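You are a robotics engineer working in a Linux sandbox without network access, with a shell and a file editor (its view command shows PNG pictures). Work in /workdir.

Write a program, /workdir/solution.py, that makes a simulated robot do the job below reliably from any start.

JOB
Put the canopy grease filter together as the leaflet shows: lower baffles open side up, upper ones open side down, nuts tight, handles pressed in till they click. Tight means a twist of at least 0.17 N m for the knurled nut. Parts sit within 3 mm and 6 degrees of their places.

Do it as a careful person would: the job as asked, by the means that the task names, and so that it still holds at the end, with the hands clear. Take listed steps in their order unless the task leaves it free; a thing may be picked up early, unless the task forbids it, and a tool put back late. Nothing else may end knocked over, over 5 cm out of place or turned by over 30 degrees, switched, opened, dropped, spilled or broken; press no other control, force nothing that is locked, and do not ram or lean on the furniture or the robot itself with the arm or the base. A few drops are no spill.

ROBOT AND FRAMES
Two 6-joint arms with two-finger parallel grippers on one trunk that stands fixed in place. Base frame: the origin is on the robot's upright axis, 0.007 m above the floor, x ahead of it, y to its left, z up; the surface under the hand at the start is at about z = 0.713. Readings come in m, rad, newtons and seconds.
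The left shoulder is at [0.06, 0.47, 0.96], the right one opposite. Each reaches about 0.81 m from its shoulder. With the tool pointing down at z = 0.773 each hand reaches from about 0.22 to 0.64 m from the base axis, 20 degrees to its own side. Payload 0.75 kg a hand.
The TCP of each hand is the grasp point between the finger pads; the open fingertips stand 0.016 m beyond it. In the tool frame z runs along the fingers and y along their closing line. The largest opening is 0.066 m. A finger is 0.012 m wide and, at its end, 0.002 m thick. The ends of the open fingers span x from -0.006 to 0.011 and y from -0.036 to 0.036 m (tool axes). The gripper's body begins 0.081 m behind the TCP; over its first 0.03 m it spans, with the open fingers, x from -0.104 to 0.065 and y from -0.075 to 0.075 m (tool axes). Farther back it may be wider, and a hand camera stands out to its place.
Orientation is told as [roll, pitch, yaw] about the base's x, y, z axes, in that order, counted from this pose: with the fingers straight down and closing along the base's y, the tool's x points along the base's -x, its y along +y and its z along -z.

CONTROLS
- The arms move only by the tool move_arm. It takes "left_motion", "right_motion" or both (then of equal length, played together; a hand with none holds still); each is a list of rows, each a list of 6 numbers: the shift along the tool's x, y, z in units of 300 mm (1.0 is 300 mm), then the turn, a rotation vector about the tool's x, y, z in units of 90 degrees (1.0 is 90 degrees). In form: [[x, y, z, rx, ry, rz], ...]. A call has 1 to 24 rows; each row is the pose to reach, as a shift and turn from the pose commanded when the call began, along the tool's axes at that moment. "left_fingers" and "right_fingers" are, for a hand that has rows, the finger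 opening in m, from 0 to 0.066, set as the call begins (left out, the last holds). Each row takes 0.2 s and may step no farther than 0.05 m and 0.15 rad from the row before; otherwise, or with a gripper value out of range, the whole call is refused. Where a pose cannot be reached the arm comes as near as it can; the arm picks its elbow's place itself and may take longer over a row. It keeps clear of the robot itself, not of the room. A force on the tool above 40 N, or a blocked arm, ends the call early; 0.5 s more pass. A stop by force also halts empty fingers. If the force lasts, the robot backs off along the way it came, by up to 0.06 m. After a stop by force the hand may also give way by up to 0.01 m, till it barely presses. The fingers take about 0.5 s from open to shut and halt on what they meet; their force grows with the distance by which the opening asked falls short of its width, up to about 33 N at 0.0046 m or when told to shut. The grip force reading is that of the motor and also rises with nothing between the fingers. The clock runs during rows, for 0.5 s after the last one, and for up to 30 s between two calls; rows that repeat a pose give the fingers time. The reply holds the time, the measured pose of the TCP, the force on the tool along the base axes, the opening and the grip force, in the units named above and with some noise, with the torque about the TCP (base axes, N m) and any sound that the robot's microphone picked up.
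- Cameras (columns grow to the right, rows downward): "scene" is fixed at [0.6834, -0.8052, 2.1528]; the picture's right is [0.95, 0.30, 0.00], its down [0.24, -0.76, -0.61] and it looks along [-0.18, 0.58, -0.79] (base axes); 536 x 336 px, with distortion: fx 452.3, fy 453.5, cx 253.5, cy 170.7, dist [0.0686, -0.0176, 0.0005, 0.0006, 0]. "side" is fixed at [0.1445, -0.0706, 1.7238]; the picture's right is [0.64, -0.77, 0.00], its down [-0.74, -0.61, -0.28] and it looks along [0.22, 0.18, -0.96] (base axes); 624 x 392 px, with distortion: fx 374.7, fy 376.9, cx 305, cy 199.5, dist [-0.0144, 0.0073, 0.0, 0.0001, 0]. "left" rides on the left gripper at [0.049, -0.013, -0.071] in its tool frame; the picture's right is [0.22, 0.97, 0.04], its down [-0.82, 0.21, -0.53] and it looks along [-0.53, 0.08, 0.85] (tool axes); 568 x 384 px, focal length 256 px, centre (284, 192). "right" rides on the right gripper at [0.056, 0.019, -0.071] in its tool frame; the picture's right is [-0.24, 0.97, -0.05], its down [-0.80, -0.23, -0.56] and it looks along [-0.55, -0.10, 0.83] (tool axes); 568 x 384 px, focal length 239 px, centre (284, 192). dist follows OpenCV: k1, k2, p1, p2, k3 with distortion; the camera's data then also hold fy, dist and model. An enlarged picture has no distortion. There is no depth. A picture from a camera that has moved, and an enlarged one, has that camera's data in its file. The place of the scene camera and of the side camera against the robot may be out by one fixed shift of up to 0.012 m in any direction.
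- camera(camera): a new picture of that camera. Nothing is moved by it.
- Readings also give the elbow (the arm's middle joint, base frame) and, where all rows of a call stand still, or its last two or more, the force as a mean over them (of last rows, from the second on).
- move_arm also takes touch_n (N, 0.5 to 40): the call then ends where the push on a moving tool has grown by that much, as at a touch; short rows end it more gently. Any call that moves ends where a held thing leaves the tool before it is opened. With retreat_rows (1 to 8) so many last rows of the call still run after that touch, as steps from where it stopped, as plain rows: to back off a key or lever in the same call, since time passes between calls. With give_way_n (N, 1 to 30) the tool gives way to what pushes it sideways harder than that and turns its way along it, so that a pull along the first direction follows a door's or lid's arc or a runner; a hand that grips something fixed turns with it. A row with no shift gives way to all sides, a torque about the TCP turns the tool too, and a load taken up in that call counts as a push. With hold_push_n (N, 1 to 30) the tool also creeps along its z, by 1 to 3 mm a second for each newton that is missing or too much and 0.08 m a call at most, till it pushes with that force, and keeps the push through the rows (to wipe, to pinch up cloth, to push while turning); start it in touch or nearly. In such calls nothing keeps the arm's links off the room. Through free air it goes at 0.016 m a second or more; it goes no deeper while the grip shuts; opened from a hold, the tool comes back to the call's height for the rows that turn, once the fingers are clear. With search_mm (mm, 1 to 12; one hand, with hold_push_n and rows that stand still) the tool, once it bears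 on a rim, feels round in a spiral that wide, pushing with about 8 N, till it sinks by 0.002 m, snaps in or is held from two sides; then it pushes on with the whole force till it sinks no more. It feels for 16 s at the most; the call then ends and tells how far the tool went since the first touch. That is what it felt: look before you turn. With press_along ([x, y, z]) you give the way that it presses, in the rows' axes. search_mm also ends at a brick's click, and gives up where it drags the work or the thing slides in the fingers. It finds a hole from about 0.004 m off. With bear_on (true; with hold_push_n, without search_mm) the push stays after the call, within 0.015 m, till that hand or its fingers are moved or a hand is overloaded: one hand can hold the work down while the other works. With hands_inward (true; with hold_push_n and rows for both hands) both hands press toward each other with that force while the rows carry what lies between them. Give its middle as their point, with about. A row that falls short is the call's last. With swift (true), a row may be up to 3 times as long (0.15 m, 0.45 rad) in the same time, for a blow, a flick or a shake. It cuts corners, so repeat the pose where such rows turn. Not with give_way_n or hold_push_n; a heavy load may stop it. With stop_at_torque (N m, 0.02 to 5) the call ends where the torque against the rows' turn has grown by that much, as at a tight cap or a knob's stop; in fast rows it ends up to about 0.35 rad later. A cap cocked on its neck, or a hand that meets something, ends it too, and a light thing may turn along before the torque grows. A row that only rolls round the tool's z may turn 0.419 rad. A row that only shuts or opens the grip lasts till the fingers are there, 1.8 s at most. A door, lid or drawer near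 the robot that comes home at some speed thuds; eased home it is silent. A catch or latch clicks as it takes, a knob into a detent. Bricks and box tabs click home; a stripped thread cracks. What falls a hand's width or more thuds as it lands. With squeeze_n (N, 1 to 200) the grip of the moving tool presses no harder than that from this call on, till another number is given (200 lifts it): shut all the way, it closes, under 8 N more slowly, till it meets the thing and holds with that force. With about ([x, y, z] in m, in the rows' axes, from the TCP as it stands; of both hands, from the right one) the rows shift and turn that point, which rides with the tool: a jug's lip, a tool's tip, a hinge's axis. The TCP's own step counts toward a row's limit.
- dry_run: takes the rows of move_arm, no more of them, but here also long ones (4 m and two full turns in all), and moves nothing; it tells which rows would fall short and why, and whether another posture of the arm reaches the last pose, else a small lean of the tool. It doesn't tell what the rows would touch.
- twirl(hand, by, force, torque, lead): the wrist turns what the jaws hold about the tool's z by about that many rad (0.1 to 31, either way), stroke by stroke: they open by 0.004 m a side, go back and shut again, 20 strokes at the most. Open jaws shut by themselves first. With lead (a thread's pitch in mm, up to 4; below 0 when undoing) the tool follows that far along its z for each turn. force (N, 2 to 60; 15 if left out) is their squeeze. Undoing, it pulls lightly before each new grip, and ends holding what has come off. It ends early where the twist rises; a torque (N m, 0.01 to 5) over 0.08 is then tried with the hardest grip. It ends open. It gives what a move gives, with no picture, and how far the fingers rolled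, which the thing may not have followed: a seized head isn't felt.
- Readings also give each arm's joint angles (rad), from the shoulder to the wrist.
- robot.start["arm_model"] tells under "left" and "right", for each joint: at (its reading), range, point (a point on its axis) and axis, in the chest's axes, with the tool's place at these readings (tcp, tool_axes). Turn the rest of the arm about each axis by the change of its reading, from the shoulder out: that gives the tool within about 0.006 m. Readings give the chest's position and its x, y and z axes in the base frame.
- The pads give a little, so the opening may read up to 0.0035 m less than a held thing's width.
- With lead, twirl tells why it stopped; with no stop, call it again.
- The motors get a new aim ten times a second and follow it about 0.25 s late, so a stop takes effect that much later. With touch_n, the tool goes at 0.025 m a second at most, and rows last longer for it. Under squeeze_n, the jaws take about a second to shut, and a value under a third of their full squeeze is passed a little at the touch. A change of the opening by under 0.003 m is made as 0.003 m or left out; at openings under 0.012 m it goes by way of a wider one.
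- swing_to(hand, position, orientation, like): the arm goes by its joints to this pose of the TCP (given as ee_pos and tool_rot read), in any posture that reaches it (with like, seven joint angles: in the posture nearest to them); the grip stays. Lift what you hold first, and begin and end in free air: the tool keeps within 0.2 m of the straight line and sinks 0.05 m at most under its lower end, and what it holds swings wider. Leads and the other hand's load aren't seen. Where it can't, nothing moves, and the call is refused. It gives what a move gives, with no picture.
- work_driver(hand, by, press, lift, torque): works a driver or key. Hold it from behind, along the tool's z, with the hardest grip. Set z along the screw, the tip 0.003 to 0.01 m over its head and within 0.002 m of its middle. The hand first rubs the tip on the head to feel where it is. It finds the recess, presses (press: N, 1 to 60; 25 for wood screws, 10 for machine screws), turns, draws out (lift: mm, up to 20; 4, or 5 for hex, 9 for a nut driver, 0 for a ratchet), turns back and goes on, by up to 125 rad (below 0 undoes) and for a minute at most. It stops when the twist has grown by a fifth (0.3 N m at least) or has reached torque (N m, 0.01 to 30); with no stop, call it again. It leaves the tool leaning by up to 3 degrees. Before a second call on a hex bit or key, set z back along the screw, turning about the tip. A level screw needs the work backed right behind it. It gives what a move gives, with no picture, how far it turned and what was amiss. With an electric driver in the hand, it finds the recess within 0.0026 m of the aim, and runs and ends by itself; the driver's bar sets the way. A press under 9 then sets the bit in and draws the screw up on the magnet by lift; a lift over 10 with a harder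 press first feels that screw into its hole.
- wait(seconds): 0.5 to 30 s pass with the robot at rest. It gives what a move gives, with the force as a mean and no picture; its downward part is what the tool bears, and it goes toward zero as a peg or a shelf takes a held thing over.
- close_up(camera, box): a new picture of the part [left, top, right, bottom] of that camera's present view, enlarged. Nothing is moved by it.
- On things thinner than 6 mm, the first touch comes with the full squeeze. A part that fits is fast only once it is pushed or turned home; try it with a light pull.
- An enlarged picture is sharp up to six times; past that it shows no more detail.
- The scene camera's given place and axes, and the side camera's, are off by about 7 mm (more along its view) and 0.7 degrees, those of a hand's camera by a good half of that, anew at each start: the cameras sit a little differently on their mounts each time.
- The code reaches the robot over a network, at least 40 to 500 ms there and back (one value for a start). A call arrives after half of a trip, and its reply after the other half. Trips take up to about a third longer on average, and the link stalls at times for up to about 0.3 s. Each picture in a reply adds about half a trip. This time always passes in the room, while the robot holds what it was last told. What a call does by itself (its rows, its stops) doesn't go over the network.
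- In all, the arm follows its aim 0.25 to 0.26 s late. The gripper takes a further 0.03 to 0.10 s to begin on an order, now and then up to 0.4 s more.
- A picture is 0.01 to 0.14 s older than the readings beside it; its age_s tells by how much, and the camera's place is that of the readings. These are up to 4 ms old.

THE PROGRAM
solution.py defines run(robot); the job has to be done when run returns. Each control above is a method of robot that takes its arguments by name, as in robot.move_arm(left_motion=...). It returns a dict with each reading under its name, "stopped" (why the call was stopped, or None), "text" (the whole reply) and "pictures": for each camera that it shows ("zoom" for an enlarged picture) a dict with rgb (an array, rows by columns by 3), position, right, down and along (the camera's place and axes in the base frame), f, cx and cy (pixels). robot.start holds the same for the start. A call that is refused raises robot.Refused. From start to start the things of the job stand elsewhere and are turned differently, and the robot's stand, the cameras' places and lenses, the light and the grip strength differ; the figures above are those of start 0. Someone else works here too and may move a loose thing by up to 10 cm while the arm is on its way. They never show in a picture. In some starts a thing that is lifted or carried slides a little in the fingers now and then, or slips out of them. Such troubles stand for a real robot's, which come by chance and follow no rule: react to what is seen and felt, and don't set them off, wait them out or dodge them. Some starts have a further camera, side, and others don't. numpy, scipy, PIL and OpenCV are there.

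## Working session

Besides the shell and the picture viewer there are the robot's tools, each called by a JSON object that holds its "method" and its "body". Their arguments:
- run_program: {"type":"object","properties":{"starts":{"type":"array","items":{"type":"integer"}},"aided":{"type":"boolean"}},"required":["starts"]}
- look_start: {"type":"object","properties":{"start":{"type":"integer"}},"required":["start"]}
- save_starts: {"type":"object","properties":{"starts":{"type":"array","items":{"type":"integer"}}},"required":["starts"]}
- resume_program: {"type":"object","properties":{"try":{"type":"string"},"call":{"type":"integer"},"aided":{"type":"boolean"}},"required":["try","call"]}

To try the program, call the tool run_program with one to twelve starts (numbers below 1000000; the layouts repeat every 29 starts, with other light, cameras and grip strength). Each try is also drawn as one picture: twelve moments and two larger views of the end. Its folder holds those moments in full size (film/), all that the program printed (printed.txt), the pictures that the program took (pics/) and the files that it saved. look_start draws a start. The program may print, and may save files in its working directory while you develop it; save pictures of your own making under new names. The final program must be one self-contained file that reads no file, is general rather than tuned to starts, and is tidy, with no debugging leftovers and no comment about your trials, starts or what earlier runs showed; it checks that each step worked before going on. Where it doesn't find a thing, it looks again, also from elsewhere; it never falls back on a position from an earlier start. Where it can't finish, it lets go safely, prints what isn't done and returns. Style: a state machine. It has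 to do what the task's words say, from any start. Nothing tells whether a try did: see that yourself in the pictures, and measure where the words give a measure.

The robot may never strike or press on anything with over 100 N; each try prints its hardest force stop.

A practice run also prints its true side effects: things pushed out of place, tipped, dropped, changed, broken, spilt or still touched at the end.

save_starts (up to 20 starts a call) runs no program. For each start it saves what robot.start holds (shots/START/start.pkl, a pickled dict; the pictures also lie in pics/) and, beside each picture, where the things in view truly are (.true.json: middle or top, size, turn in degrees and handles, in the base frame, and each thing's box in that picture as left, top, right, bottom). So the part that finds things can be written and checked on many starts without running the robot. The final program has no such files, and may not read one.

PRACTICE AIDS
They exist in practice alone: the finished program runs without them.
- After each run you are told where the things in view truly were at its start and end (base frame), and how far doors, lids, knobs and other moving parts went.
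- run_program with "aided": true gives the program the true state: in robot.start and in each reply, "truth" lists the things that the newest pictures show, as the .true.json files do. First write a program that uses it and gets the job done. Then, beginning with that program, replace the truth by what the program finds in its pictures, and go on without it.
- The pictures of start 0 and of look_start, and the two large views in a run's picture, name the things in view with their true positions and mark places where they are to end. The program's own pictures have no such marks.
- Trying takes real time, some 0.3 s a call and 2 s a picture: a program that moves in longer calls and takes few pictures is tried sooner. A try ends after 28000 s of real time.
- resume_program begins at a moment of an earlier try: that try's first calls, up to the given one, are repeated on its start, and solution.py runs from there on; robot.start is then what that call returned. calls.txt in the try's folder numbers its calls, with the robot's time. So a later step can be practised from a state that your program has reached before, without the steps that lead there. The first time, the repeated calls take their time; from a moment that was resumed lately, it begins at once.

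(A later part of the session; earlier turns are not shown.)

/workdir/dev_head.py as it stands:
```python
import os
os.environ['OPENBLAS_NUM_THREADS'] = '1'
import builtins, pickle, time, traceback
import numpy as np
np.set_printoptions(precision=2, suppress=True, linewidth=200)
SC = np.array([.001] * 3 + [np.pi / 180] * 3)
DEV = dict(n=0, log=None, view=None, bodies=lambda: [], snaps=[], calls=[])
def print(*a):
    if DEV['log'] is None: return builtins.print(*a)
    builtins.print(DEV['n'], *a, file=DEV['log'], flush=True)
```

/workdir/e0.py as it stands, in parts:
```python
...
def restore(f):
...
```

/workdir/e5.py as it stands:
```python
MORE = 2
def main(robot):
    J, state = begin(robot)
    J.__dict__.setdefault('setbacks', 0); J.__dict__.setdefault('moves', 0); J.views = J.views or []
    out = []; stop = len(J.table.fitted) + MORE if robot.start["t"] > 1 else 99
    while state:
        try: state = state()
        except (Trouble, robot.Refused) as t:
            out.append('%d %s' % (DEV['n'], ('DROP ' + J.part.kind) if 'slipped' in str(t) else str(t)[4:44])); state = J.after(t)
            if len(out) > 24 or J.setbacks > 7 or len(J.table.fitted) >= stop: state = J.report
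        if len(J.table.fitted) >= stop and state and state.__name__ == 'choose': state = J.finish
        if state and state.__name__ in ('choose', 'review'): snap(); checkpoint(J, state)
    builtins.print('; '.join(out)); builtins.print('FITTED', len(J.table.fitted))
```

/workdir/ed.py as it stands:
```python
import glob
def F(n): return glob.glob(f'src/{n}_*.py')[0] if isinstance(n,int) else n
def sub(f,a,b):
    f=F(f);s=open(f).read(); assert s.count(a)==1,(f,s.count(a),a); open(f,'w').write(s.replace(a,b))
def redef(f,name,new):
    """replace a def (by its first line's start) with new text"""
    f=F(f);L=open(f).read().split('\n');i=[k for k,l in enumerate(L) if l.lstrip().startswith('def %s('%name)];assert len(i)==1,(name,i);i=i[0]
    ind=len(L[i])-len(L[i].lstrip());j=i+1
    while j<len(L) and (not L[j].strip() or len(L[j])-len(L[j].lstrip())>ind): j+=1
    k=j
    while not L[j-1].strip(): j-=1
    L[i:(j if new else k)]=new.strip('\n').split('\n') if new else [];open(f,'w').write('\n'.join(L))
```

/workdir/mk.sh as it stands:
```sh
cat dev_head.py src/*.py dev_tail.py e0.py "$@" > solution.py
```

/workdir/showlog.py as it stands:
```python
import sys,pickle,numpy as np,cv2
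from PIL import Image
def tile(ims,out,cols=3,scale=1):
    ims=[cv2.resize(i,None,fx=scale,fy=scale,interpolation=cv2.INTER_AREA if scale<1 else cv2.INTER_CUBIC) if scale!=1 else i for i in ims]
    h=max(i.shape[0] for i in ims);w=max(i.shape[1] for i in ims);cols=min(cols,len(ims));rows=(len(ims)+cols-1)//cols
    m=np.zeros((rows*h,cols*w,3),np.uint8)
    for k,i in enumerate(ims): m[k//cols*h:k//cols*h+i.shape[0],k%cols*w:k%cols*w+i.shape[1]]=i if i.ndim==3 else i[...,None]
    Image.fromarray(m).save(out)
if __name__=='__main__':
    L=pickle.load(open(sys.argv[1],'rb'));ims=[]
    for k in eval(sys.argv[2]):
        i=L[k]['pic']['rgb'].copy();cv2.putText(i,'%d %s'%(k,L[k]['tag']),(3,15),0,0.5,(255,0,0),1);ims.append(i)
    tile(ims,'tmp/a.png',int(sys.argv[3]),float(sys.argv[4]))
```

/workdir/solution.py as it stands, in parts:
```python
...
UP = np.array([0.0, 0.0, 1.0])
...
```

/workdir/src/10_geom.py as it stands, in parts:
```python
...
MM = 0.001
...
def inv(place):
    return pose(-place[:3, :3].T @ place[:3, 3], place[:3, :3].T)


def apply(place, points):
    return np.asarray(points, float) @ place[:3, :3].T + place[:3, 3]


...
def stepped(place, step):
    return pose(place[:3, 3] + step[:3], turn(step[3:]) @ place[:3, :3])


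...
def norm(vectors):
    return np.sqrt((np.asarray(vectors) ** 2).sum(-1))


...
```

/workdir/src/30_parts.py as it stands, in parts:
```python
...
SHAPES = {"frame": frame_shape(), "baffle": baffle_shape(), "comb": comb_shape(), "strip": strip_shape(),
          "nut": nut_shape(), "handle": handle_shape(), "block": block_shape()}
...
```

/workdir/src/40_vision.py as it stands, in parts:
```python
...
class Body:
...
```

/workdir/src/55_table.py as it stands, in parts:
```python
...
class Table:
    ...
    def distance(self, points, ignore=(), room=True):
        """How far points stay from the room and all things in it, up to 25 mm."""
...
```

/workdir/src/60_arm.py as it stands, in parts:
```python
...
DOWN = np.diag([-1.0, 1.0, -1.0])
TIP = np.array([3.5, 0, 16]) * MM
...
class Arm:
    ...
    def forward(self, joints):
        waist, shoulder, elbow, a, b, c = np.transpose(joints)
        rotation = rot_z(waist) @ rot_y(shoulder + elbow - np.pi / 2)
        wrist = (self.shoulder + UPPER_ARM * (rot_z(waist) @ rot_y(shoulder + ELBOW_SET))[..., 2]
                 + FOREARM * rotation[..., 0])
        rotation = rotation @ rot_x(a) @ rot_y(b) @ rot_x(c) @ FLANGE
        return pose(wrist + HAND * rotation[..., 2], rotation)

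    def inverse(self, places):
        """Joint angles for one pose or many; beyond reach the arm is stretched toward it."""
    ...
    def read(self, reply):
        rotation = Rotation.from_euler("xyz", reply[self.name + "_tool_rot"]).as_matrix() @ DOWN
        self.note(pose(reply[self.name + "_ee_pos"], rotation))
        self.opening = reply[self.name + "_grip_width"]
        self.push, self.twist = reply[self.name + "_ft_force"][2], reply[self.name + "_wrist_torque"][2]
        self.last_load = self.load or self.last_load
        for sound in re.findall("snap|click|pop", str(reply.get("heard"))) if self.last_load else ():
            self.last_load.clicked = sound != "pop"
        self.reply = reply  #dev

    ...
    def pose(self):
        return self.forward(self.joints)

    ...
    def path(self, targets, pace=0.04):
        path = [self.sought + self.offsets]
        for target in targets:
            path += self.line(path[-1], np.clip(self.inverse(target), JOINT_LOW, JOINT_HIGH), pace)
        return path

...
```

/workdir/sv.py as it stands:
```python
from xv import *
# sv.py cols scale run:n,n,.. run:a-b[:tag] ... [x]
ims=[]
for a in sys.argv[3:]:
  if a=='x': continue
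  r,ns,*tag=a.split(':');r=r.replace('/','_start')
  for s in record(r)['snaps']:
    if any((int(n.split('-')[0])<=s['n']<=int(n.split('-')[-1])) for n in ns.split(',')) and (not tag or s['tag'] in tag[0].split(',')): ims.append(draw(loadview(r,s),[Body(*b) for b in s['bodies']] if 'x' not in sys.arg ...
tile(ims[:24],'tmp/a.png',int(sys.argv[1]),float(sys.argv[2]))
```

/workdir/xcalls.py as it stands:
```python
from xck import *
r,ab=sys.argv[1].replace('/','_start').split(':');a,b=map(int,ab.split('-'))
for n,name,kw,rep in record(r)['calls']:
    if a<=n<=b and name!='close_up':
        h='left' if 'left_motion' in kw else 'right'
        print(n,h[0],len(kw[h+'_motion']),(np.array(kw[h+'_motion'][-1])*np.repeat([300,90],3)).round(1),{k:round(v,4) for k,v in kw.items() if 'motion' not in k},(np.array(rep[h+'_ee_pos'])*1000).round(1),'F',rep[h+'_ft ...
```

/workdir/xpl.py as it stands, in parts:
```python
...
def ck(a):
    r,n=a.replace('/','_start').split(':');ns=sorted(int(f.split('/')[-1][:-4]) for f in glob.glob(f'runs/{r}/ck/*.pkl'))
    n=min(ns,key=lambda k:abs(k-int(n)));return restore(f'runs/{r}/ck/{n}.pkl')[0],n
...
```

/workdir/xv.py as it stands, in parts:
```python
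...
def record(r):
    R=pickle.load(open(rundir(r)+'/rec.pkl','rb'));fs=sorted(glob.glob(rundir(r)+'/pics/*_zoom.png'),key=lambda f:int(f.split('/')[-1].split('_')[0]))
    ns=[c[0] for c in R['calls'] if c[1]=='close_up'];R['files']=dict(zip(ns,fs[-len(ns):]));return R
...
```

View /workdir/tmp/a.png

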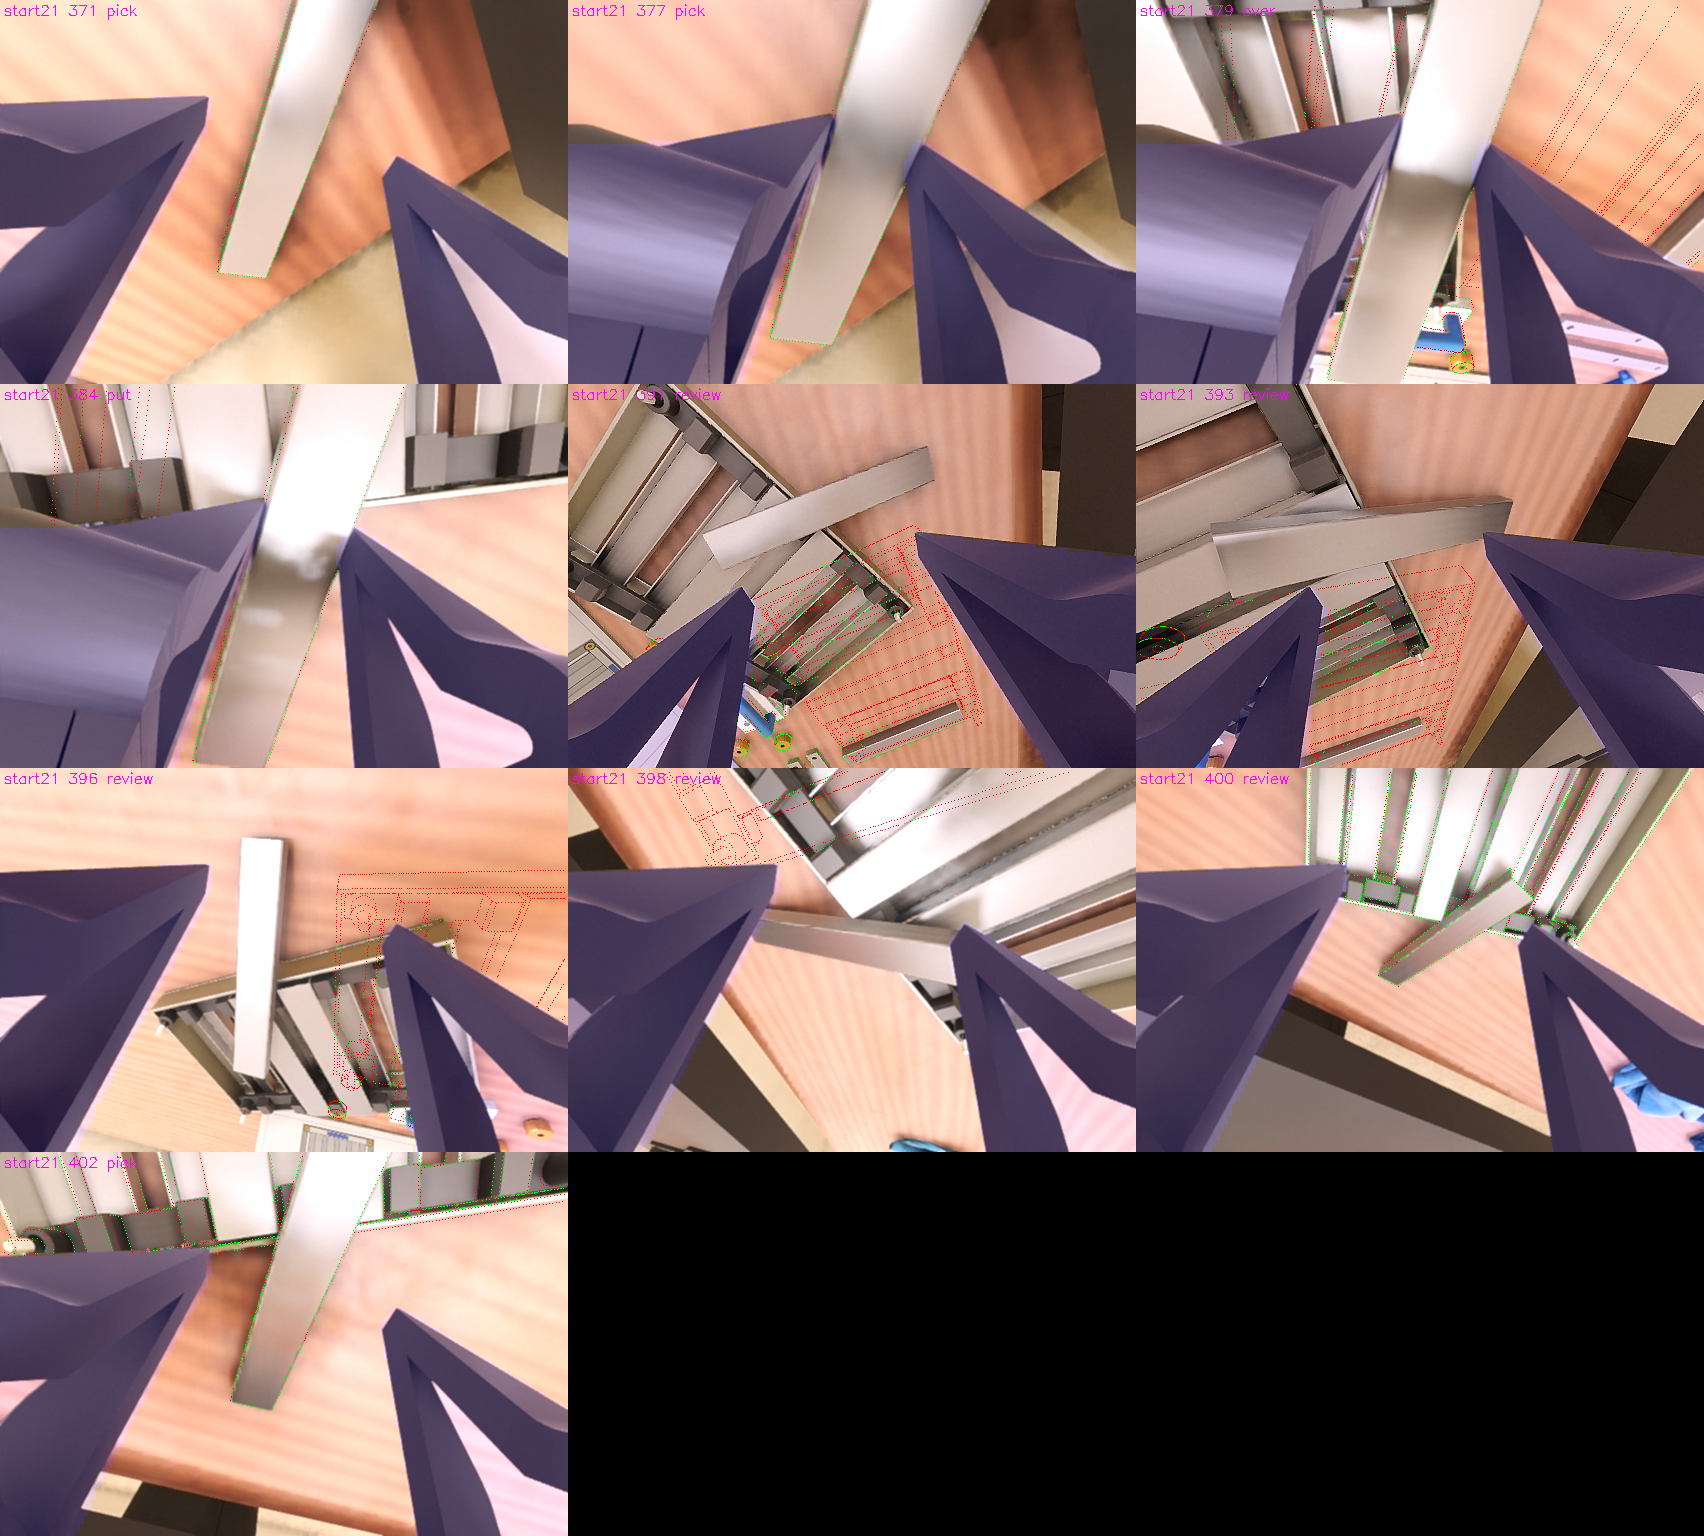

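```bash
cd /workdir && cat src/70_survey.py; python xcalls.py 055/21:369-381
```

```text
# ---------------------------------------------------------------------------
# Looking round with the hand cameras.
# ---------------------------------------------------------------------------

def grid(low, high, level, spacing):
    x, y = np.meshgrid(*[np.arange(a + spacing / 2, b, spacing) for a, b in zip(low, high)])
    return np.c_[x.ravel(), y.ravel(), np.full(x.size, level)]


class Surveyor:
    def __init__(self, robot):
        self.robot = robot
        self.left, self.right = self.arms = Arm(robot, "left"), Arm(robot, "right")
        self.table = Table(Body("frame", pose([0.4, 0.1, ROUGH_LEVEL])))
        self.views, self.misses = [], []
        DEV['bodies'] = lambda: self.table.bodies  #dev

    def other(self, arm):
        return self.right if arm is self.left else self.left

    def park(self, arm):
        place = pose(arm.shoulder + [0.26, 0, 0.04], DOWN)
        if norm(step_between(arm.pose, place)[:3]) > 0.03:
            arm.move(*self.route(arm, place))

    def watch(self, arm, points):
        """A picture of these points from afar, taken by a hand that stays where it is parked."""
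        middle = points.mean(0)
        facing = rot_z(np.angle((middle - arm.pose[:3, 3]) @ [1, 1j, 0]))
        lean, roll = np.array(list(itertools.product(np.arange(0, 1, 0.1), np.arange(-0.6, 0.7, 0.2)))).T
        places = np.r_[[arm.pose], pose(arm.pose[:3, 3], facing @ rot_y(-lean) @ rot_z(roll) @ DOWN)]
        pixels = arm.lens.project(apply(arm.told_mount, carried(np.linalg.inv(places @ arm.mount), points)))
        worth = 10 * arm.lens.shows(pixels, 20).mean(1) - np.abs(arm.inverse(places) - arm.joints).max(1)
        best = np.where(arm.leeway(places) > 0.05, worth, -np.inf).argmax()
        if best or arm.opening < WIDE_OPEN - 2 * MM:
            arm.move(places[best], rest=2, fingers=WIDE_OPEN)
        return arm.look(middle, np.clip((arm.lens.size / np.ptp(pixels[best], axis=0)).min(), 1, 6))

    def route(self, arm, place):
        """Poses that lead up, over everything and down to this one, with the load kept low."""
        table, load = self.table, [arm.load, *arm.load.riders] if arm.load else []
        skin = np.concatenate([[TIP], *(apply(inv(arm.pose), part.skin) for part in load)])
        highest = max(body.corners[:, 2].max() for body in table.bodies if body not in load)
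        options = []
        for attempt in range(-3 if load else 0, 40):
            height = highest + 15 * MM + 11 * MM * min(attempt, 0)
            start, end = (raised(p, max(0, height - apply(p, skin)[:, 2].min())) for p in (arm.pose, place))
            middle = arm.forward(np.array(arm.path([start, end])[len(arm.path([start])):]))
            detour = RANDOM.normal(size=3) * (0.02 + 0.002 * attempt)
            via = [shifted(middle[len(middle) * k // 3], [*detour[:2], abs(detour[2]) / 2]) for k in (1, 2) if attempt > 0]
            if load and arm.load.kind == "nut" and table.fitted and attempt <= 0:
                corners = table.way_round(start[:3, 3], end[:3, 3])
                via = [pose([*corner[:2], start[2, 3]], middle[len(middle) * (k + 1) // (len(corners) + 1), :3, :3])
                       for k, corner in enumerate(corners)]
            places = arm.forward(np.array(arm.path([start, *via, end], 0.015)[len(arm.path([start], 0.015)) - 1:]))
            points = carried(places, skin)
            room = np.minimum(table.distance(points, load), points[..., 2] - table.level).min(1)
            room = np.minimum(room, table.clearance(places, arm.opening, load))
            options.append((room.min(), [start, *via, end, place]))
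            if room.min() > (13 * MM if attempt < 0 else min(10 * MM, room[0] - MM, room[-1] - MM)):
                return options[-1][1]
        print('route', round(max(o[0] for o in options) / MM), room[[0, -1]] / MM)  #dev
        return max(options, key=lambda option: option[0])[1]

    def look_at(self, points, weights=1.0, arms=None, roll=None, lean=None, heights=(0.11, 0.22), earlier=()):
        """Takes a picture from the safe pose that shows the points best, and otherwise than the earlier views."""
        options, count = [], 900
        for arm in arms or self.arms:
            places = np.tile(np.eye(4), (count, 1, 1))
            spots = RANDOM.choice(points, count, p=None if np.isscalar(weights) else weights / weights.sum())
            places[:, :3, 3] = spots + RANDOM.uniform(-0.17, 0.17, (count, 3))
            places[:, 2, 3] = self.table.level + RANDOM.uniform(*heights, count)
            rolls = RANDOM.uniform(-2.8, 2.8, count) if roll is None else RANDOM.normal(roll, 0.15, count)
            scatter = RANDOM.normal(size=(count, 3)) * [0.22, 0.22, 0]
            outward = np.angle((places[:, :3, 3] - arm.shoulder) @ [1, 1j, 0])
            places[:, :3, :3] = (Rotation.from_rotvec(np.outer(outward, UP))
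                                 * Rotation.from_rotvec(scatter + (0 if lean is None else lean))
                                 * Rotation.from_rotvec(np.outer(rolls, UP))).as_matrix() @ DOWN
            safe = arm.leeway(places) > 0.1
            safe[safe] = self.table.room(carried(places[safe], HULL + WIDE_OPEN * HULL_OPENING)).min(1) > 0.03
            safe[safe] = self.table.clearance(places[safe], WIDE_OPEN) > 0.015
            if not safe.any():
                continue
            places, cameras = places[safe], places[safe] @ arm.mount
            seen = arm.lens.shows(arm.lens.project(apply(arm.told_mount, carried(np.linalg.inv(cameras), points))), 10)
            worth = (seen * weights * sharpness(cameras[:, None], arm.lens.focal, points)).sum(1)
            worth *= 1 - 0.05 * np.abs(arm.inverse(places) - arm.joints).max(1) - 0.6 * (lean is not None) * norm(scatter[safe])
            for view in earlier:
                worth *= 1 - 0.4 * np.exp(-(norm(cameras[:, :3, 3] - view.pose[:3, 3]) / 0.1) ** 2)
            options.append((worth.max(), arm, places[worth.argmax()]))
        if not options:
            raise Trouble("no hand can see that place")
        _, arm, place = max(options, key=lambda option: option[0])
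        self.travel(arm, place, fingers=WIDE_OPEN)
        return arm.look()

    def travel(self, arm, place, **options):
        self.park(self.other(arm))
        arm.move(*self.route(arm, place), rest=1, **options)
        arm.settle(place, (15, 15), tries=2)

    def find_frame(self):
        """Finds the frame roughly, in the scene camera's picture or else in a hand camera's."""
        for arm in self.arms[::-1]:
            self.park(arm)
        frame, scene = self.table.frame, View(self.robot.start["pictures"]["scene"])
        for attempt in range(10):
            spot = frame.pose[:3, 3] + RANDOM.normal(size=3) * [0.03, 0.1, 0] * (attempt > 0)
            if attempt % 3:
                view = self.look_at(grid(spot[:2] - 0.15, spot[:2] + 0.15, ROUGH_LEVEL, 0.06), heights=(0.18, 0.26))
            else:
                zoom = norm(spot - scene.pose[:3, 3]) / scene.focal / (1.7 * MM)
                view = close_up(self.robot, "scene", scene.size, scene.project(spot), max(zoom, 1))
            for _, place in Evidence([view], WORK_LOW, WORK_HIGH, ROUGH_LEVEL).matches(Body("frame", pose(ROUGH_LEVEL * UP)), 4):
                body = Body("frame", place)
                share, count = locate([view], [body], Unknown(body, spread(12, [2, 2, 3])))
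                print("frame", attempt, round(share, 2), count)  #dev
                if share > 0.52 and count > 200:
                    frame.pose = pose(view.on_level(view.project(body.pose[:3, 3]), ROUGH_LEVEL),
                                      rot_z(wrap(heading(body.pose), np.pi)))
                    return
        raise Trouble("the frame is not in sight")

    def calibrate(self):
        """Finds each camera's mount and each arm's joint offsets from views of the frame."""
        frame, views = self.table.frame, []
        calibration = Calibration(self.arms, frame)
        rim = np.array([(x, y, 20) for x in (-90, 90) for y in (-130, -45, 45, 130)]) * MM
        postures = [(0, 0, 0), (-1, 0.3, -0.1), (-1.8, -0.2, -0.3), (-0.4, -0.3, -0.4), (0.8, 0.3, -0.3), (1.8, -0.2, 0)]
        for arm in self.arms:
            mounted, good = False, 0
            for roll, *lean in postures * 3:
                view = self.look_at(apply(frame.pose, rim), arms=[arm], roll=roll, lean=np.r_[lean, 0], heights=(0.11, 0.17))
                if not mounted:
                    mounted = arm.find_mount()
                    view.free = arm.unmasked(view, arm.opening)
                if mounted and calibration.take_in(view):
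                    views.append(view)
                    good += 1
                    if good == len(postures):
                        break
            if good < 4:
                raise Trouble(f"the {arm.name} hand's camera could not be calibrated")
        calibration = Calibration(self.arms, frame)
        for view in views:
            calibration.take_in(view)
        for view in views:
            view.pose = view.arm.forward(view.readings + view.arm.offsets) @ view.arm.mount
        self.table.level, self.views = frame.pose[2, 3], views
        print('offsets', self.left.offsets / DEG, self.right.offsets / DEG, frame.pose[:3, 3] / MM)  #dev

    def sweep(self, views, points, arms, most, times=1):
        """Adds views till the points have been seen well, or no more of them can be."""
        for _ in range(most):
            cover = coverage(views, points)
            if (cover < times).mean() < 0.03:
                break
            views.append(self.look_at(points, np.exp(-1.5 * cover), arms, earlier=views))

    def check_faces(self, views):
        """Makes sure which way up the loose baffles lie, from more views if that doesn't tally with the leaflet."""
        table = self.table
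        for enough in (1, 2, 3, 0):
            unsure = [baffle for baffle in table.of_kind("baffle") if table.check_face(views, baffle) < enough]
            if sum(body.kind == "baffle" and body.upright for body in table.bodies) == len(STEPS[0].seats):
                return
            views += [self.look_at(baffle.core, earlier=views) for baffle in unsure]

    def survey(self):
        """Looks over the table till the whole kit is found."""
        table = self.table
        points = grid(WORK_LOW + 0.04, WORK_HIGH - [0.08, 0.04], table.level, 0.035)
        self.sweep(self.views, points[points[:, 1] < 0], [self.right], 7)
        self.sweep(self.views, points[points[:, 1] > 0], [self.left], 7)
        for attempt in range(6):
            table.find(self.views, WORK_LOW, WORK_HIGH, anyhow=attempt > 2)
            if not any(map(table.missing, KIT)):
                break
            self.sweep(self.views, points[table.room(points) > 0], self.arms, 4, 2 + attempt)
        table.find_bounds(self.views)
        self.check_faces(self.views)
370 l 22 [ 334.9 -152.5  -11.9   -6.8   24.4 -131.4] {'left_fingers': 0.066} [245.7 519.2 787. ] F [2.7, 0.7, 4.5] w 66.1
372 l 4 [-4.5 -4.3 25.3 -0.4 -0.2  0.5] {'left_fingers': 0.0398} [246.1 519.  761.4] F [2.6, -0.4, 4.2] w 39.9
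373 l 2 [-5.5  4.  -2.2 -0.7 -0.3 -0.2] {} [243.8 523.3 761.4] F [-5.2, -2.3, 2.1] w 39.9
374 l 4 [-4.3 -2.9 17.1  0.1 -0.3 -0. ] {} [242.9 523.3 744.1] F [-5.9, -2.7, 12.3] w 39.9
375 l 1 [0. 0. 0. 0. 0. 0.] {'left_fingers': 0.0} [243.5 523.3 743.8] F [-2.6, -1.7, 13.6] w 30.4
376 l 4 [  8.6   2.9 -26.2   0.2   0.4   0.2] {} [241.3 521.6 766.8] F [3.7, 1.3, -7.9] w 29.4
378 l 16 [ 127.9 -394.   -65.4    0.5   -7.2   27.7] {} [381.  137.  799.9] F [-5.7, 10.9, 5.2] w 29.4
380 l 3 [  1.1   9.6 -27.1   0.1  -0.6   0.6] {} [379.5 139.5 805.7] F [4.6, -5.5, -5.5] w 29.4
381 l 2 [ -1.2  -4.7 -10.9   1.2  -0.4  -0. ] {} [381.1 137.6 813.1] F [-1.1, 0.1, -6.3] w 29.4
```

```bash
cd /workdir && grep -c "frame is not where" runs/05[145]_*/log.txt | grep -v ":0"; cat > /tmp/sl.py <<'EOF'
import glob,re,numpy as np
tot={}
for f in sorted(glob.glob('runs/05[145]_*/log.txt')+glob.glob('runs/04[7-9]_*/log.txt')):
    L=open(f).read().split('\n'); k=None; c=0
    for l in L:
        w=l.split()
        if len(w)<2: continue
        if w[1]=='take': k=w[3]; c=0
        elif w[1] in('lower','on','pins'): k=None
        elif w[1]=='load' and k:
            c+=1; v=np.array(re.findall(r'\[([^\]]*)\]',l)[-1].split(),float)
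            if c==1: tot[k]=tot.get(k,0)+1
            if c>=2 and (abs(v[4])>2 or abs(v[0])>3.5 or abs(v[2])>2): print(f[5:-8],w[0],k,c,v)
print(tot)
EOF
python /tmp/sl.py; grep -h "follow" runs/05[145]_*/log.txt | sed 's/[][]/ /g' | awk '{ if ($4*$4+$5*$5>64) print }'
```

```text
runs/055_start21/log.txt:1
047_start116 140 baffle 2 [-1.57  0.81 -2.97  3.19 -0.49 -0.19]
047_start116 476 strip 2 [ 0.22  0.1  -2.56  1.4  -0.09  0.27]
047_start116 1068 nut 2 [-0.55 -0.02 -0.64  0.09  2.68  0.02]
047_start117 300 baffle 2 [-5.14 -0.34 -3.65 -0.58  0.71 -0.09]
047_start119 387 comb 2 [-1.05  0.39  3.79 -0.43 -0.44 -0.13]
047_start119 586 baffle 2 [ 0.1  -0.27 -3.8   0.76  3.7   1.05]
047_start119 1276 nut 2 [-0.78 -0.07 -0.72 -0.11  2.89 -0.02]
047_start121 951 baffle 2 [ 4.   -0.42 -3.52  0.3   0.14 -0.06]
047_start122 185 baffle 2 [-2.98  0.12 -3.07  1.08 -0.24  0.08]
047_start122 211 baffle 2 [ 1.3   0.58  2.   -0.42  2.01 -0.71]
047_start122 252 comb 2 [-0.04 -0.01 -2.1   0.22 -0.18 -0.  ]
047_start122 726 nut 2 [ 0.44  0.05 -0.9   0.26  2.05  0.  ]
047_start125 887 nut 2 [-0.84  0.06  0.69  0.71  2.65 -0.02]
048_start116 50 strip 2 [ 0.35  0.28 -2.96  1.69 -0.34  0.16]
051_start145 84 nut 2 [-0.82 -0.15  2.18  0.34 -2.35 -0.01]
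051_start145 289 comb 2 [-0.55 -0.1  -0.13 -0.43  2.16  0.22]
051_start145 587 nut 2 [-0.06  0.09 -1.04 -0.06  2.63 -0.  ]
051_start146 581 baffle 2 [ 2.43  0.69  2.49  0.35  1.03 -0.09]
051_start148 317 baffle 2 [-1.99  0.42 -0.59  1.32  7.59  0.32]
051_start149 484 baffle 2 [ 1.96  0.06 -0.4  -0.87 -2.42  0.14]
051_start149 636 strip 2 [-0.17  0.29 -4.26  1.23 -0.59  0.03]
051_start149 793 nut 2 [-0.21  0.37 -1.3   0.59  2.09  0.01]
051_start151 657 nut 2 [-0.22  0.   -1.02 -0.37  3.19  0.01]
051_start151 868 nut 2 [-0.15 -0.31 -3.7  -2.28  3.9   0.  ]
051_start156 412 baffle 2 [2.8  0.61 4.85 1.45 0.46 0.23]
051_start158 112 baffle 2 [-1.51  0.3  -0.59  1.11 15.11  0.78]
051_start158 281 comb 2 [-1.73 -0.33  2.73  1.87  8.29  0.15]
051_start158 532 nut 2 [-0.78  0.17 -0.87  0.41  2.24 -0.  ]
051_start158 626 nut 2 [-0.39  0.12 -0.99  0.28  2.64  0.02]
051_start158 706 nut 2 [-0.38 -0.3   0.19 -1.56  2.83 -0.01]
051_start159 278 baffle 2 [-0.45 -0.24 -3.24 -1.38 -0.46  0.31]
051_start159 552 strip 2 [-0.15 -0.17 -2.91 -1.64  0.26 -0.02]
054_start147 486 strip 2 [ 0.08 -0.07 -2.92 -1.46 -0.14 -0.07]
054_start152 168 baffle 2 [-0.08 -1.09 -3.4  -3.83 -0.52  0.22]
054_start152 662 nut 2 [-0.21  0.05  2.45  0.3  -0.35 -0.14]
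054_start152 710 nut 2 [-0.44 -0.08 -0.28  0.14  2.48  0.01]
054_start155 525 baffle 2 [-0.01 -0.4  -0.58  0.28 -2.3  -0.23]
054_start157 197 baffle 2 [ 0.76 -0.03 -3.34  0.21  0.35 -0.09]
054_start157 447 baffle 2 [ 3.91  0.12  0.56  0.74 -1.93 -0.08]
054_start157 548 strip 2 [ 0.2  -0.08 -2.31  0.45 -0.23  0.06]
054_start161 153 baffle 2 [-1.82  2.31 -3.34  9.1  -1.18 -0.22]
054_start161 221 baffle 2 [ 1.4  -0.04 -0.51  0.01 -8.49  1.17]
054_start162 405 baffle 2 [ 1.48 -0.42 -0.66 -0.74 -7.5   0.38]
054_start164 76 block 2 [ 0.03  0.26 -1.8  -0.74  3.13  0.16]
054_start164 91 baffle 2 [  1.3   -0.02  -1.57  -0.35 -11.32   0.69]
055_start161 245 baffle 2 [ 1.01  0.01 -0.48  0.13 -8.3   1.35]
055_start161 363 comb 2 [-0.12 -0.11 -5.   -0.24  0.05  0.22]
055_start161 502 strip 2 [ 0.24  0.09 -2.8   0.37  2.39  0.23]
055_start20 202 baffle 2 [-0.89 -0.19 -1.05 -1.36  8.59  0.56]
055_start21 379 baffle 2 [-1.91  0.02  0.63  1.15 12.69  0.84]
055_start21 465 baffle 2 [-0.41 -0.09 -2.73 -0.41  0.17  0.02]
055_start23 355 baffle 2 [-0.11  0.09  0.2  -0.13  2.15  0.14]
055_start25 435 baffle 2 [-1.25  0.09 -0.51 -0.23  7.45 -0.02]
055_start26 469 strip 2 [-0.04 -0.13 -2.23  1.    0.31  0.25]
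{'nut': 320, 'baffle': 487, 'comb': 149, 'strip': 105, 'handle': 118, 'block': 13}
322 follow 0.74   2.62  8.72 -0.62  0.07  0.04  1.16 
400 follow 0.65    96.39 -154.46   -0.4     0.      0.03   19.96 
```

```bash
cd /workdir && cat xck.py | head -30; cat xv.py | head -30; cat > /tmp/sk.py <<'EOF'
import sys; sys.path.insert(0,'.')
from xck import *
for r,n in [('051_start148',317),('051_start158',112),('051_start158',281),('054_start161',221),('054_start162',405),('054_start164',91),('055_start161',245),('055_start20',202),('055_start21',379),('055_start25',435)]:
    R=record(r); S=R['snaps']; k=[i for i,s in enumerate(S) if s['n']==n][0]
    a,b=S[k-1],S[k]; F=a['bodies'][0][1]
    j=np.argmax([norm(p[1][:3,3]-q[1][:3,3]) for p,q in zip(a['bodies'],b['bodies'])])
    kind=a['bodies'][j][0]; h=SHAPES[kind].high[0]
    E=np.array([[-h,0,0],[h,0,0]])
    print(r,n,b['tag'],kind,(apply(inv(F)@a['bodies'][j][1],E)/MM).round().ravel(),'->',(apply(inv(F)@b['bodies'][j][1],E)/MM).round().ravel(), [(c[0],len([v for k,v in c[2].items() if 'motion' in k][0])) for c in R['calls'] if a['n']<c[0]<n])
EOF
python /tmp/sk.py
```

```text
from xv import *
class Proxy: pass
exec(open('e0.py').read().split('def begin')[0])
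def brief(J):
    T=J.table
    print('level',T.level,'frame',T.frame.pose[:3,3],heading(T.frame.pose)/DEG)
    for b in T.parts: print(b.kind,b.middle/MM,round(heading(b.pose)/DEG),b.upright,'reach',[round(norm((b.middle-a.shoulder)[:2]),3) for a in J.arms])
    for a in SIDES:
        for b in SIDES:
            p=apply(T.frame.pose,np.array([a*85,b*125,49])*MM);print('stud',p/MM,[round(norm((p-x.shoulder)[:2]),3) for x in J.arms])
if __name__=='__main__':
    J,s=restore(sys.argv[1]);brief(J)
import glob,sys
for f in ['dev_head.py']+sorted(glob.glob('src/*.py')): exec(compile(open(f).read(),f,'exec'))
import json
from showlog import tile
def rundir(r): return sorted(glob.glob(f'runs/{r}*' if '_' not in str(r) else f'runs/{r}'))[-1]
import functools
@functools.lru_cache(4)
def record(r):
    R=pickle.load(open(rundir(r)+'/rec.pkl','rb'));fs=sorted(glob.glob(rundir(r)+'/pics/*_zoom.png'),key=lambda f:int(f.split('/')[-1].split('_')[0]))
    ns=[c[0] for c in R['calls'] if c[1]=='close_up'];R['files']=dict(zip(ns,fs[-len(ns):]));return R
def loadview(r,s):
    f=record(r)['files'][s['n']][:-4];p=json.load(open(f+'.json'));p['rgb']=cv2.imread(f+'.png')[...,::-1];v=View(p,s['pose']);v.n=s['n'];v.cam=s['cam']
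    v.free=cv2.resize(np.unpackbits(s['free'],1)[:,:v.size[0]//4],tuple(v.size),interpolation=cv2.INTER_NEAREST);return v
def draw(view,bodies,text='',s=1,labels=None):
    im=cv2.resize(view.rgb,None,fx=s,fy=s,interpolation=cv2.INTER_CUBIC)
    fr=cv2.resize(view.free,None,fx=s,fy=s,interpolation=cv2.INTER_NEAREST)
    im[(fr==0)]=np.minimum(im[fr==0].astype(int)+[0,0,40],255)
    for k,b in enumerate(bodies):
        o=Outline(view,b,bodies,3.0)
        for p,g in zip(o.pixels,o.support()):
            x,y=((p+.5)*s).astype(int);im[y:y+1,x:x+1]=(0,255,0) if g>.5 else (255,0,0)
        if labels and len(o): cv2.putText(im,labels[k],tuple((o.pixels.mean(0)*s).astype(int).tolist()),0,0.4,(0,0,255),1)
    cv2.putText(im,text,(3,15),0,0.5,(255,0,255),1);return im
051_start148 317 over baffle [-199.  376.   33.  -33.  280.   36.] -> [-96. -66.  47.  92. -70.  90.] [(316, 16)]
051_start158 112 over baffle [  -3. -254.   22. -185. -316.   22.] -> [ 96.   1.  88. -82.  -2.  15.] [(111, 13)]
051_start158 281 put comb [ 244. -153.   21.  234. -427.   31.] -> [ 174. -166.   38.  -92. -216.   -2.] [(280, 22)]
054_start161 221 put baffle [-192. -469.   22.   -3. -433.   23.] -> [-167. -168.   -1.  -22. -291.   28.] [(220, 13)]
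054_start162 405 over baffle [   2.  201.   34. -191.  195.   34.] -> [ 92.  25.  90. -95.  28.  48.] [(404, 10)]
054_start164 91 over baffle [-226. -206.   22.  -34. -188.   21.] -> [-84. -50.  23.  98. -47.  85.] [(90, 9)]
055_start161 245 put baffle [-191. -469.   22.   -1. -433.   23.] -> [-165. -180.   -0.   -2. -278.   28.] [(244, 13)]
055_start20 202 put baffle [ -69. -622.   21. -179. -464.   23.] -> [   1. -303.   28. -135. -171.   -2.] [(201, 14)]
055_start21 379 over baffle [-174.  296.   34.   -2.  384.   32.] -> [-93. -58.  37.  91. -66.  94.] [(378, 16)]
055_start25 435 over baffle [-202.  266.   34.  -15.  311.   35.] -> [-93. -19.  48.  95. -19.  90.] [(434, 13)]
```

```bash
cd /workdir && cat > /tmp/sk2.py <<'EOF'
import sys; sys.path.insert(0,'.')
from xck import *
def told(rep,h): return pose(rep[h+'_ee_pos'],Rotation.from_euler('xyz',rep[h+'_tool_rot']).as_matrix()@DOWN)
for r,n in [('051_start148',317),('051_start158',112),('054_start162',405),('054_start164',91),('055_start161',245),('055_start20',202),('055_start21',379),('055_start25',435)]:
    R=record(r); S=R['snaps']; k=[i for i,s in enumerate(S) if s['n']==n][0]
    a,b=S[k-1],S[k]; F=a['bodies'][0][1]
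    j=np.argmax([norm(p[1][:3,3]-q[1][:3,3]) for p,q in zip(a['bodies'],b['bodies'])])
    kind=a['bodies'][j][0]; h=a['cam']
    J,_=restore(sorted(glob.glob(f'runs/{r}/ck/*'))[0]); arm=getattr(J,h); arm.load=None
    C={c[0]:c for c in R['calls']}
    true=lambda T: arm.forward(arm.inverse(T)+arm.offsets)
    T0=told(C[a['n']-1][3],h); grasp=inv(a['bodies'][j][1])@true(T0)
    others=[Body(*x) for i,x in enumerate(a['bodies']) if i!=j]
    print(r,n,h,'grasp tip',apply(grasp,TIP)/MM,grasp[:3,2])
    out=[]
    for row in C[n-1][2][h+'_motion']:
        T=true(T0@stepped(np.eye(4),np.array(row)*np.repeat([.3,np.pi/2],3))); B=Body(kind,T@inv(grasp))
        d=[o.distance(B.skin).min() for o in others]; i=np.argmin(d)
        out.append('%d/%s%d'%((B.bottom-F[2,3])/MM,others[i].kind[:2],d[i]/MM))
    print('  ',*out)
EOF
python /tmp/sk2.py; python sv.py 4 0.8 055/161:243-245 055/20:200-202 054/164:89-91 055/25:433-435
```

```text
051_start148 317 left grasp tip [-0.33  0.41  5.18] [-0.18 -0.    0.98]
   40/ba33 61/ba54 58/ba48 59/ba48 59/fr38 59/fr26 60/fr25 60/fr14 60/fr15 61/fr27 61/fr25 61/fr25 62/fr25 62/fr25 44/co9 44/co9
051_start158 112 left grasp tip [-1.01  0.04  4.02] [ 0.17 -0.01 -0.99]
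   41/ba33 61/ba51 57/fr65 56/fr38 55/fr25 55/fr19 55/fr13 55/fr14 55/fr25 56/fr25 56/fr25 23/fr0 23/fr0
054_start162 405 left grasp tip [1.93 0.03 5.74] [0.18 0.   0.98]
   41/fr38 63/fr41 60/fr26 60/fr12 60/fr13 60/fr25 60/fr25 60/fr25 42/co7 42/co7
054_start164 91 left grasp tip [1.14 0.06 4.17] [-0.34 -0.   -0.94]
   61/fr33 58/fr26 57/fr12 57/fr14 56/fr16 56/fr25 56/fr25 19/fr1 19/fr1
055_start161 245 right grasp tip [ 2.18 -0.21  3.55] [-0.18 -0.03 -0.98]
   42/co164 62/co167 53/co163 53/co157 53/co151 52/co146 52/co142 52/fr111 52/fr79 52/fr49 24/fr52 0/fr51 0/fr51
055_start20 202 right grasp tip [-0.8  -0.14  3.86] [ 0.57  0.   -0.82]
   41/co235 62/co235 58/co210 59/co184 59/co162 59/co146 60/co139 60/fr120 60/fr88 61/fr57 62/fr32 36/fr27 11/fr27 11/fr27
055_start21 379 left grasp tip [-3.32 -0.27  7.74] [-0.19 -0.04  0.98]
   39/ba145 61/ba151 58/ba121 59/ba92 61/fr63 62/fr32 62/fr18 62/fr18 62/fr23 62/fr27 62/fr27 61/fr26 62/fr25 62/fr25 43/co8 43/co8
055_start25 435 left grasp tip [ 0.11 -0.01  5.63] [-0.18  0.    0.98]
   41/ba84 62/ba92 60/ba64 60/ba47 60/fr25 60/fr12 60/fr13 60/fr26 60/fr25 60/fr25 61/fr25 42/co7 42/co7
```

View /workdir/tmp/a.png

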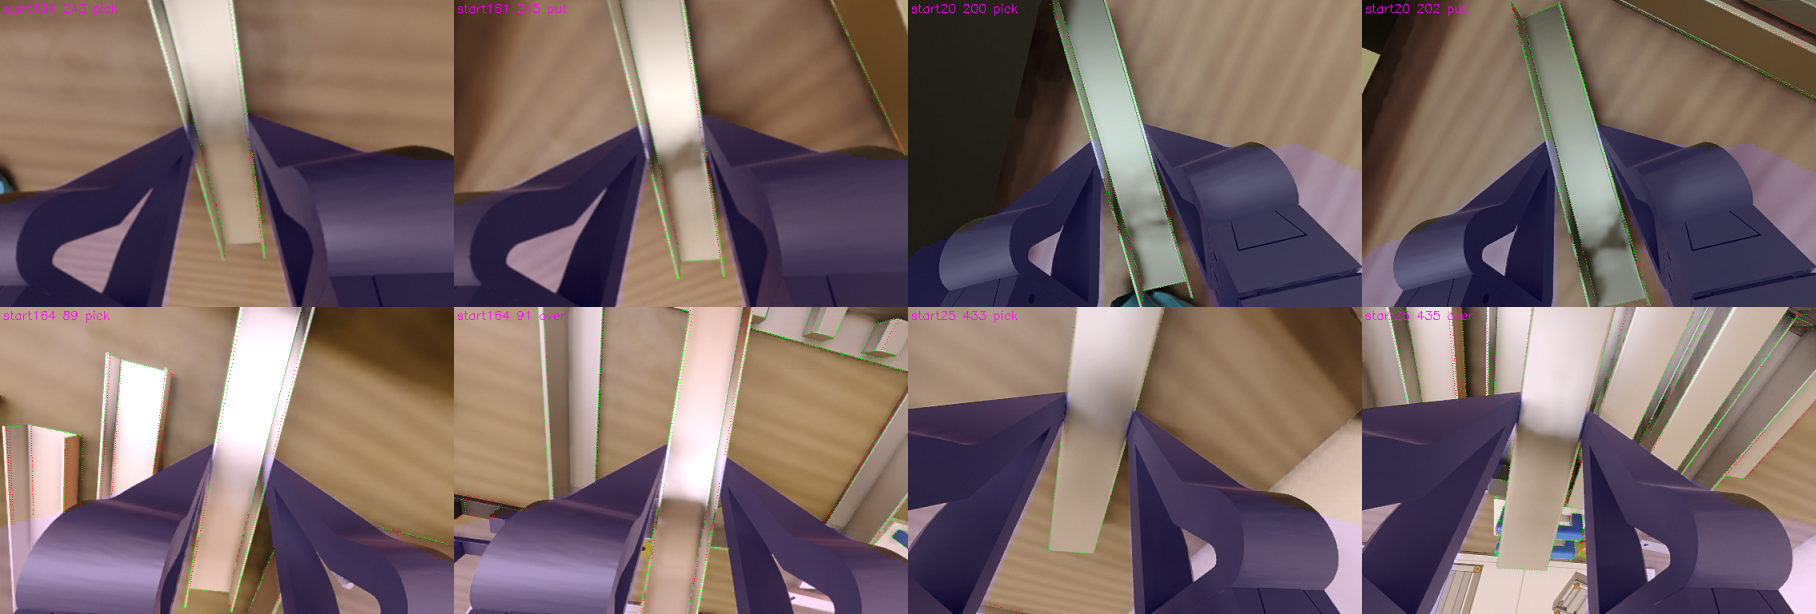

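```bash
cd /workdir && cat > /tmp/p6.py <<'EOF'
import sys; sys.path.insert(0,'.')
from ed import *
sub(70, '''        """Poses that lead up, over everything and down to this one, with the load kept low."""''',
'''        """Poses that lead up, over everything and down to this one. The load is kept low, with room for its ends to droop."""''')
sub(70, '''        skin = np.concatenate([[TIP], *(apply(inv(arm.pose), part.skin) for part in load)])
''', '''        skin = np.concatenate([[arm.tip], *(part.skin for part in load)])
        skin = apply(inv(arm.pose), skin - np.outer(np.clip(0.25 * norm(skin - arm.tip) - 12 * MM, 0, 12 * MM), UP))
''')
EOF
python /tmp/p6.py; sh mk.sh e5.py; python -m py_compile solution.py
```

```text
(no output)
```

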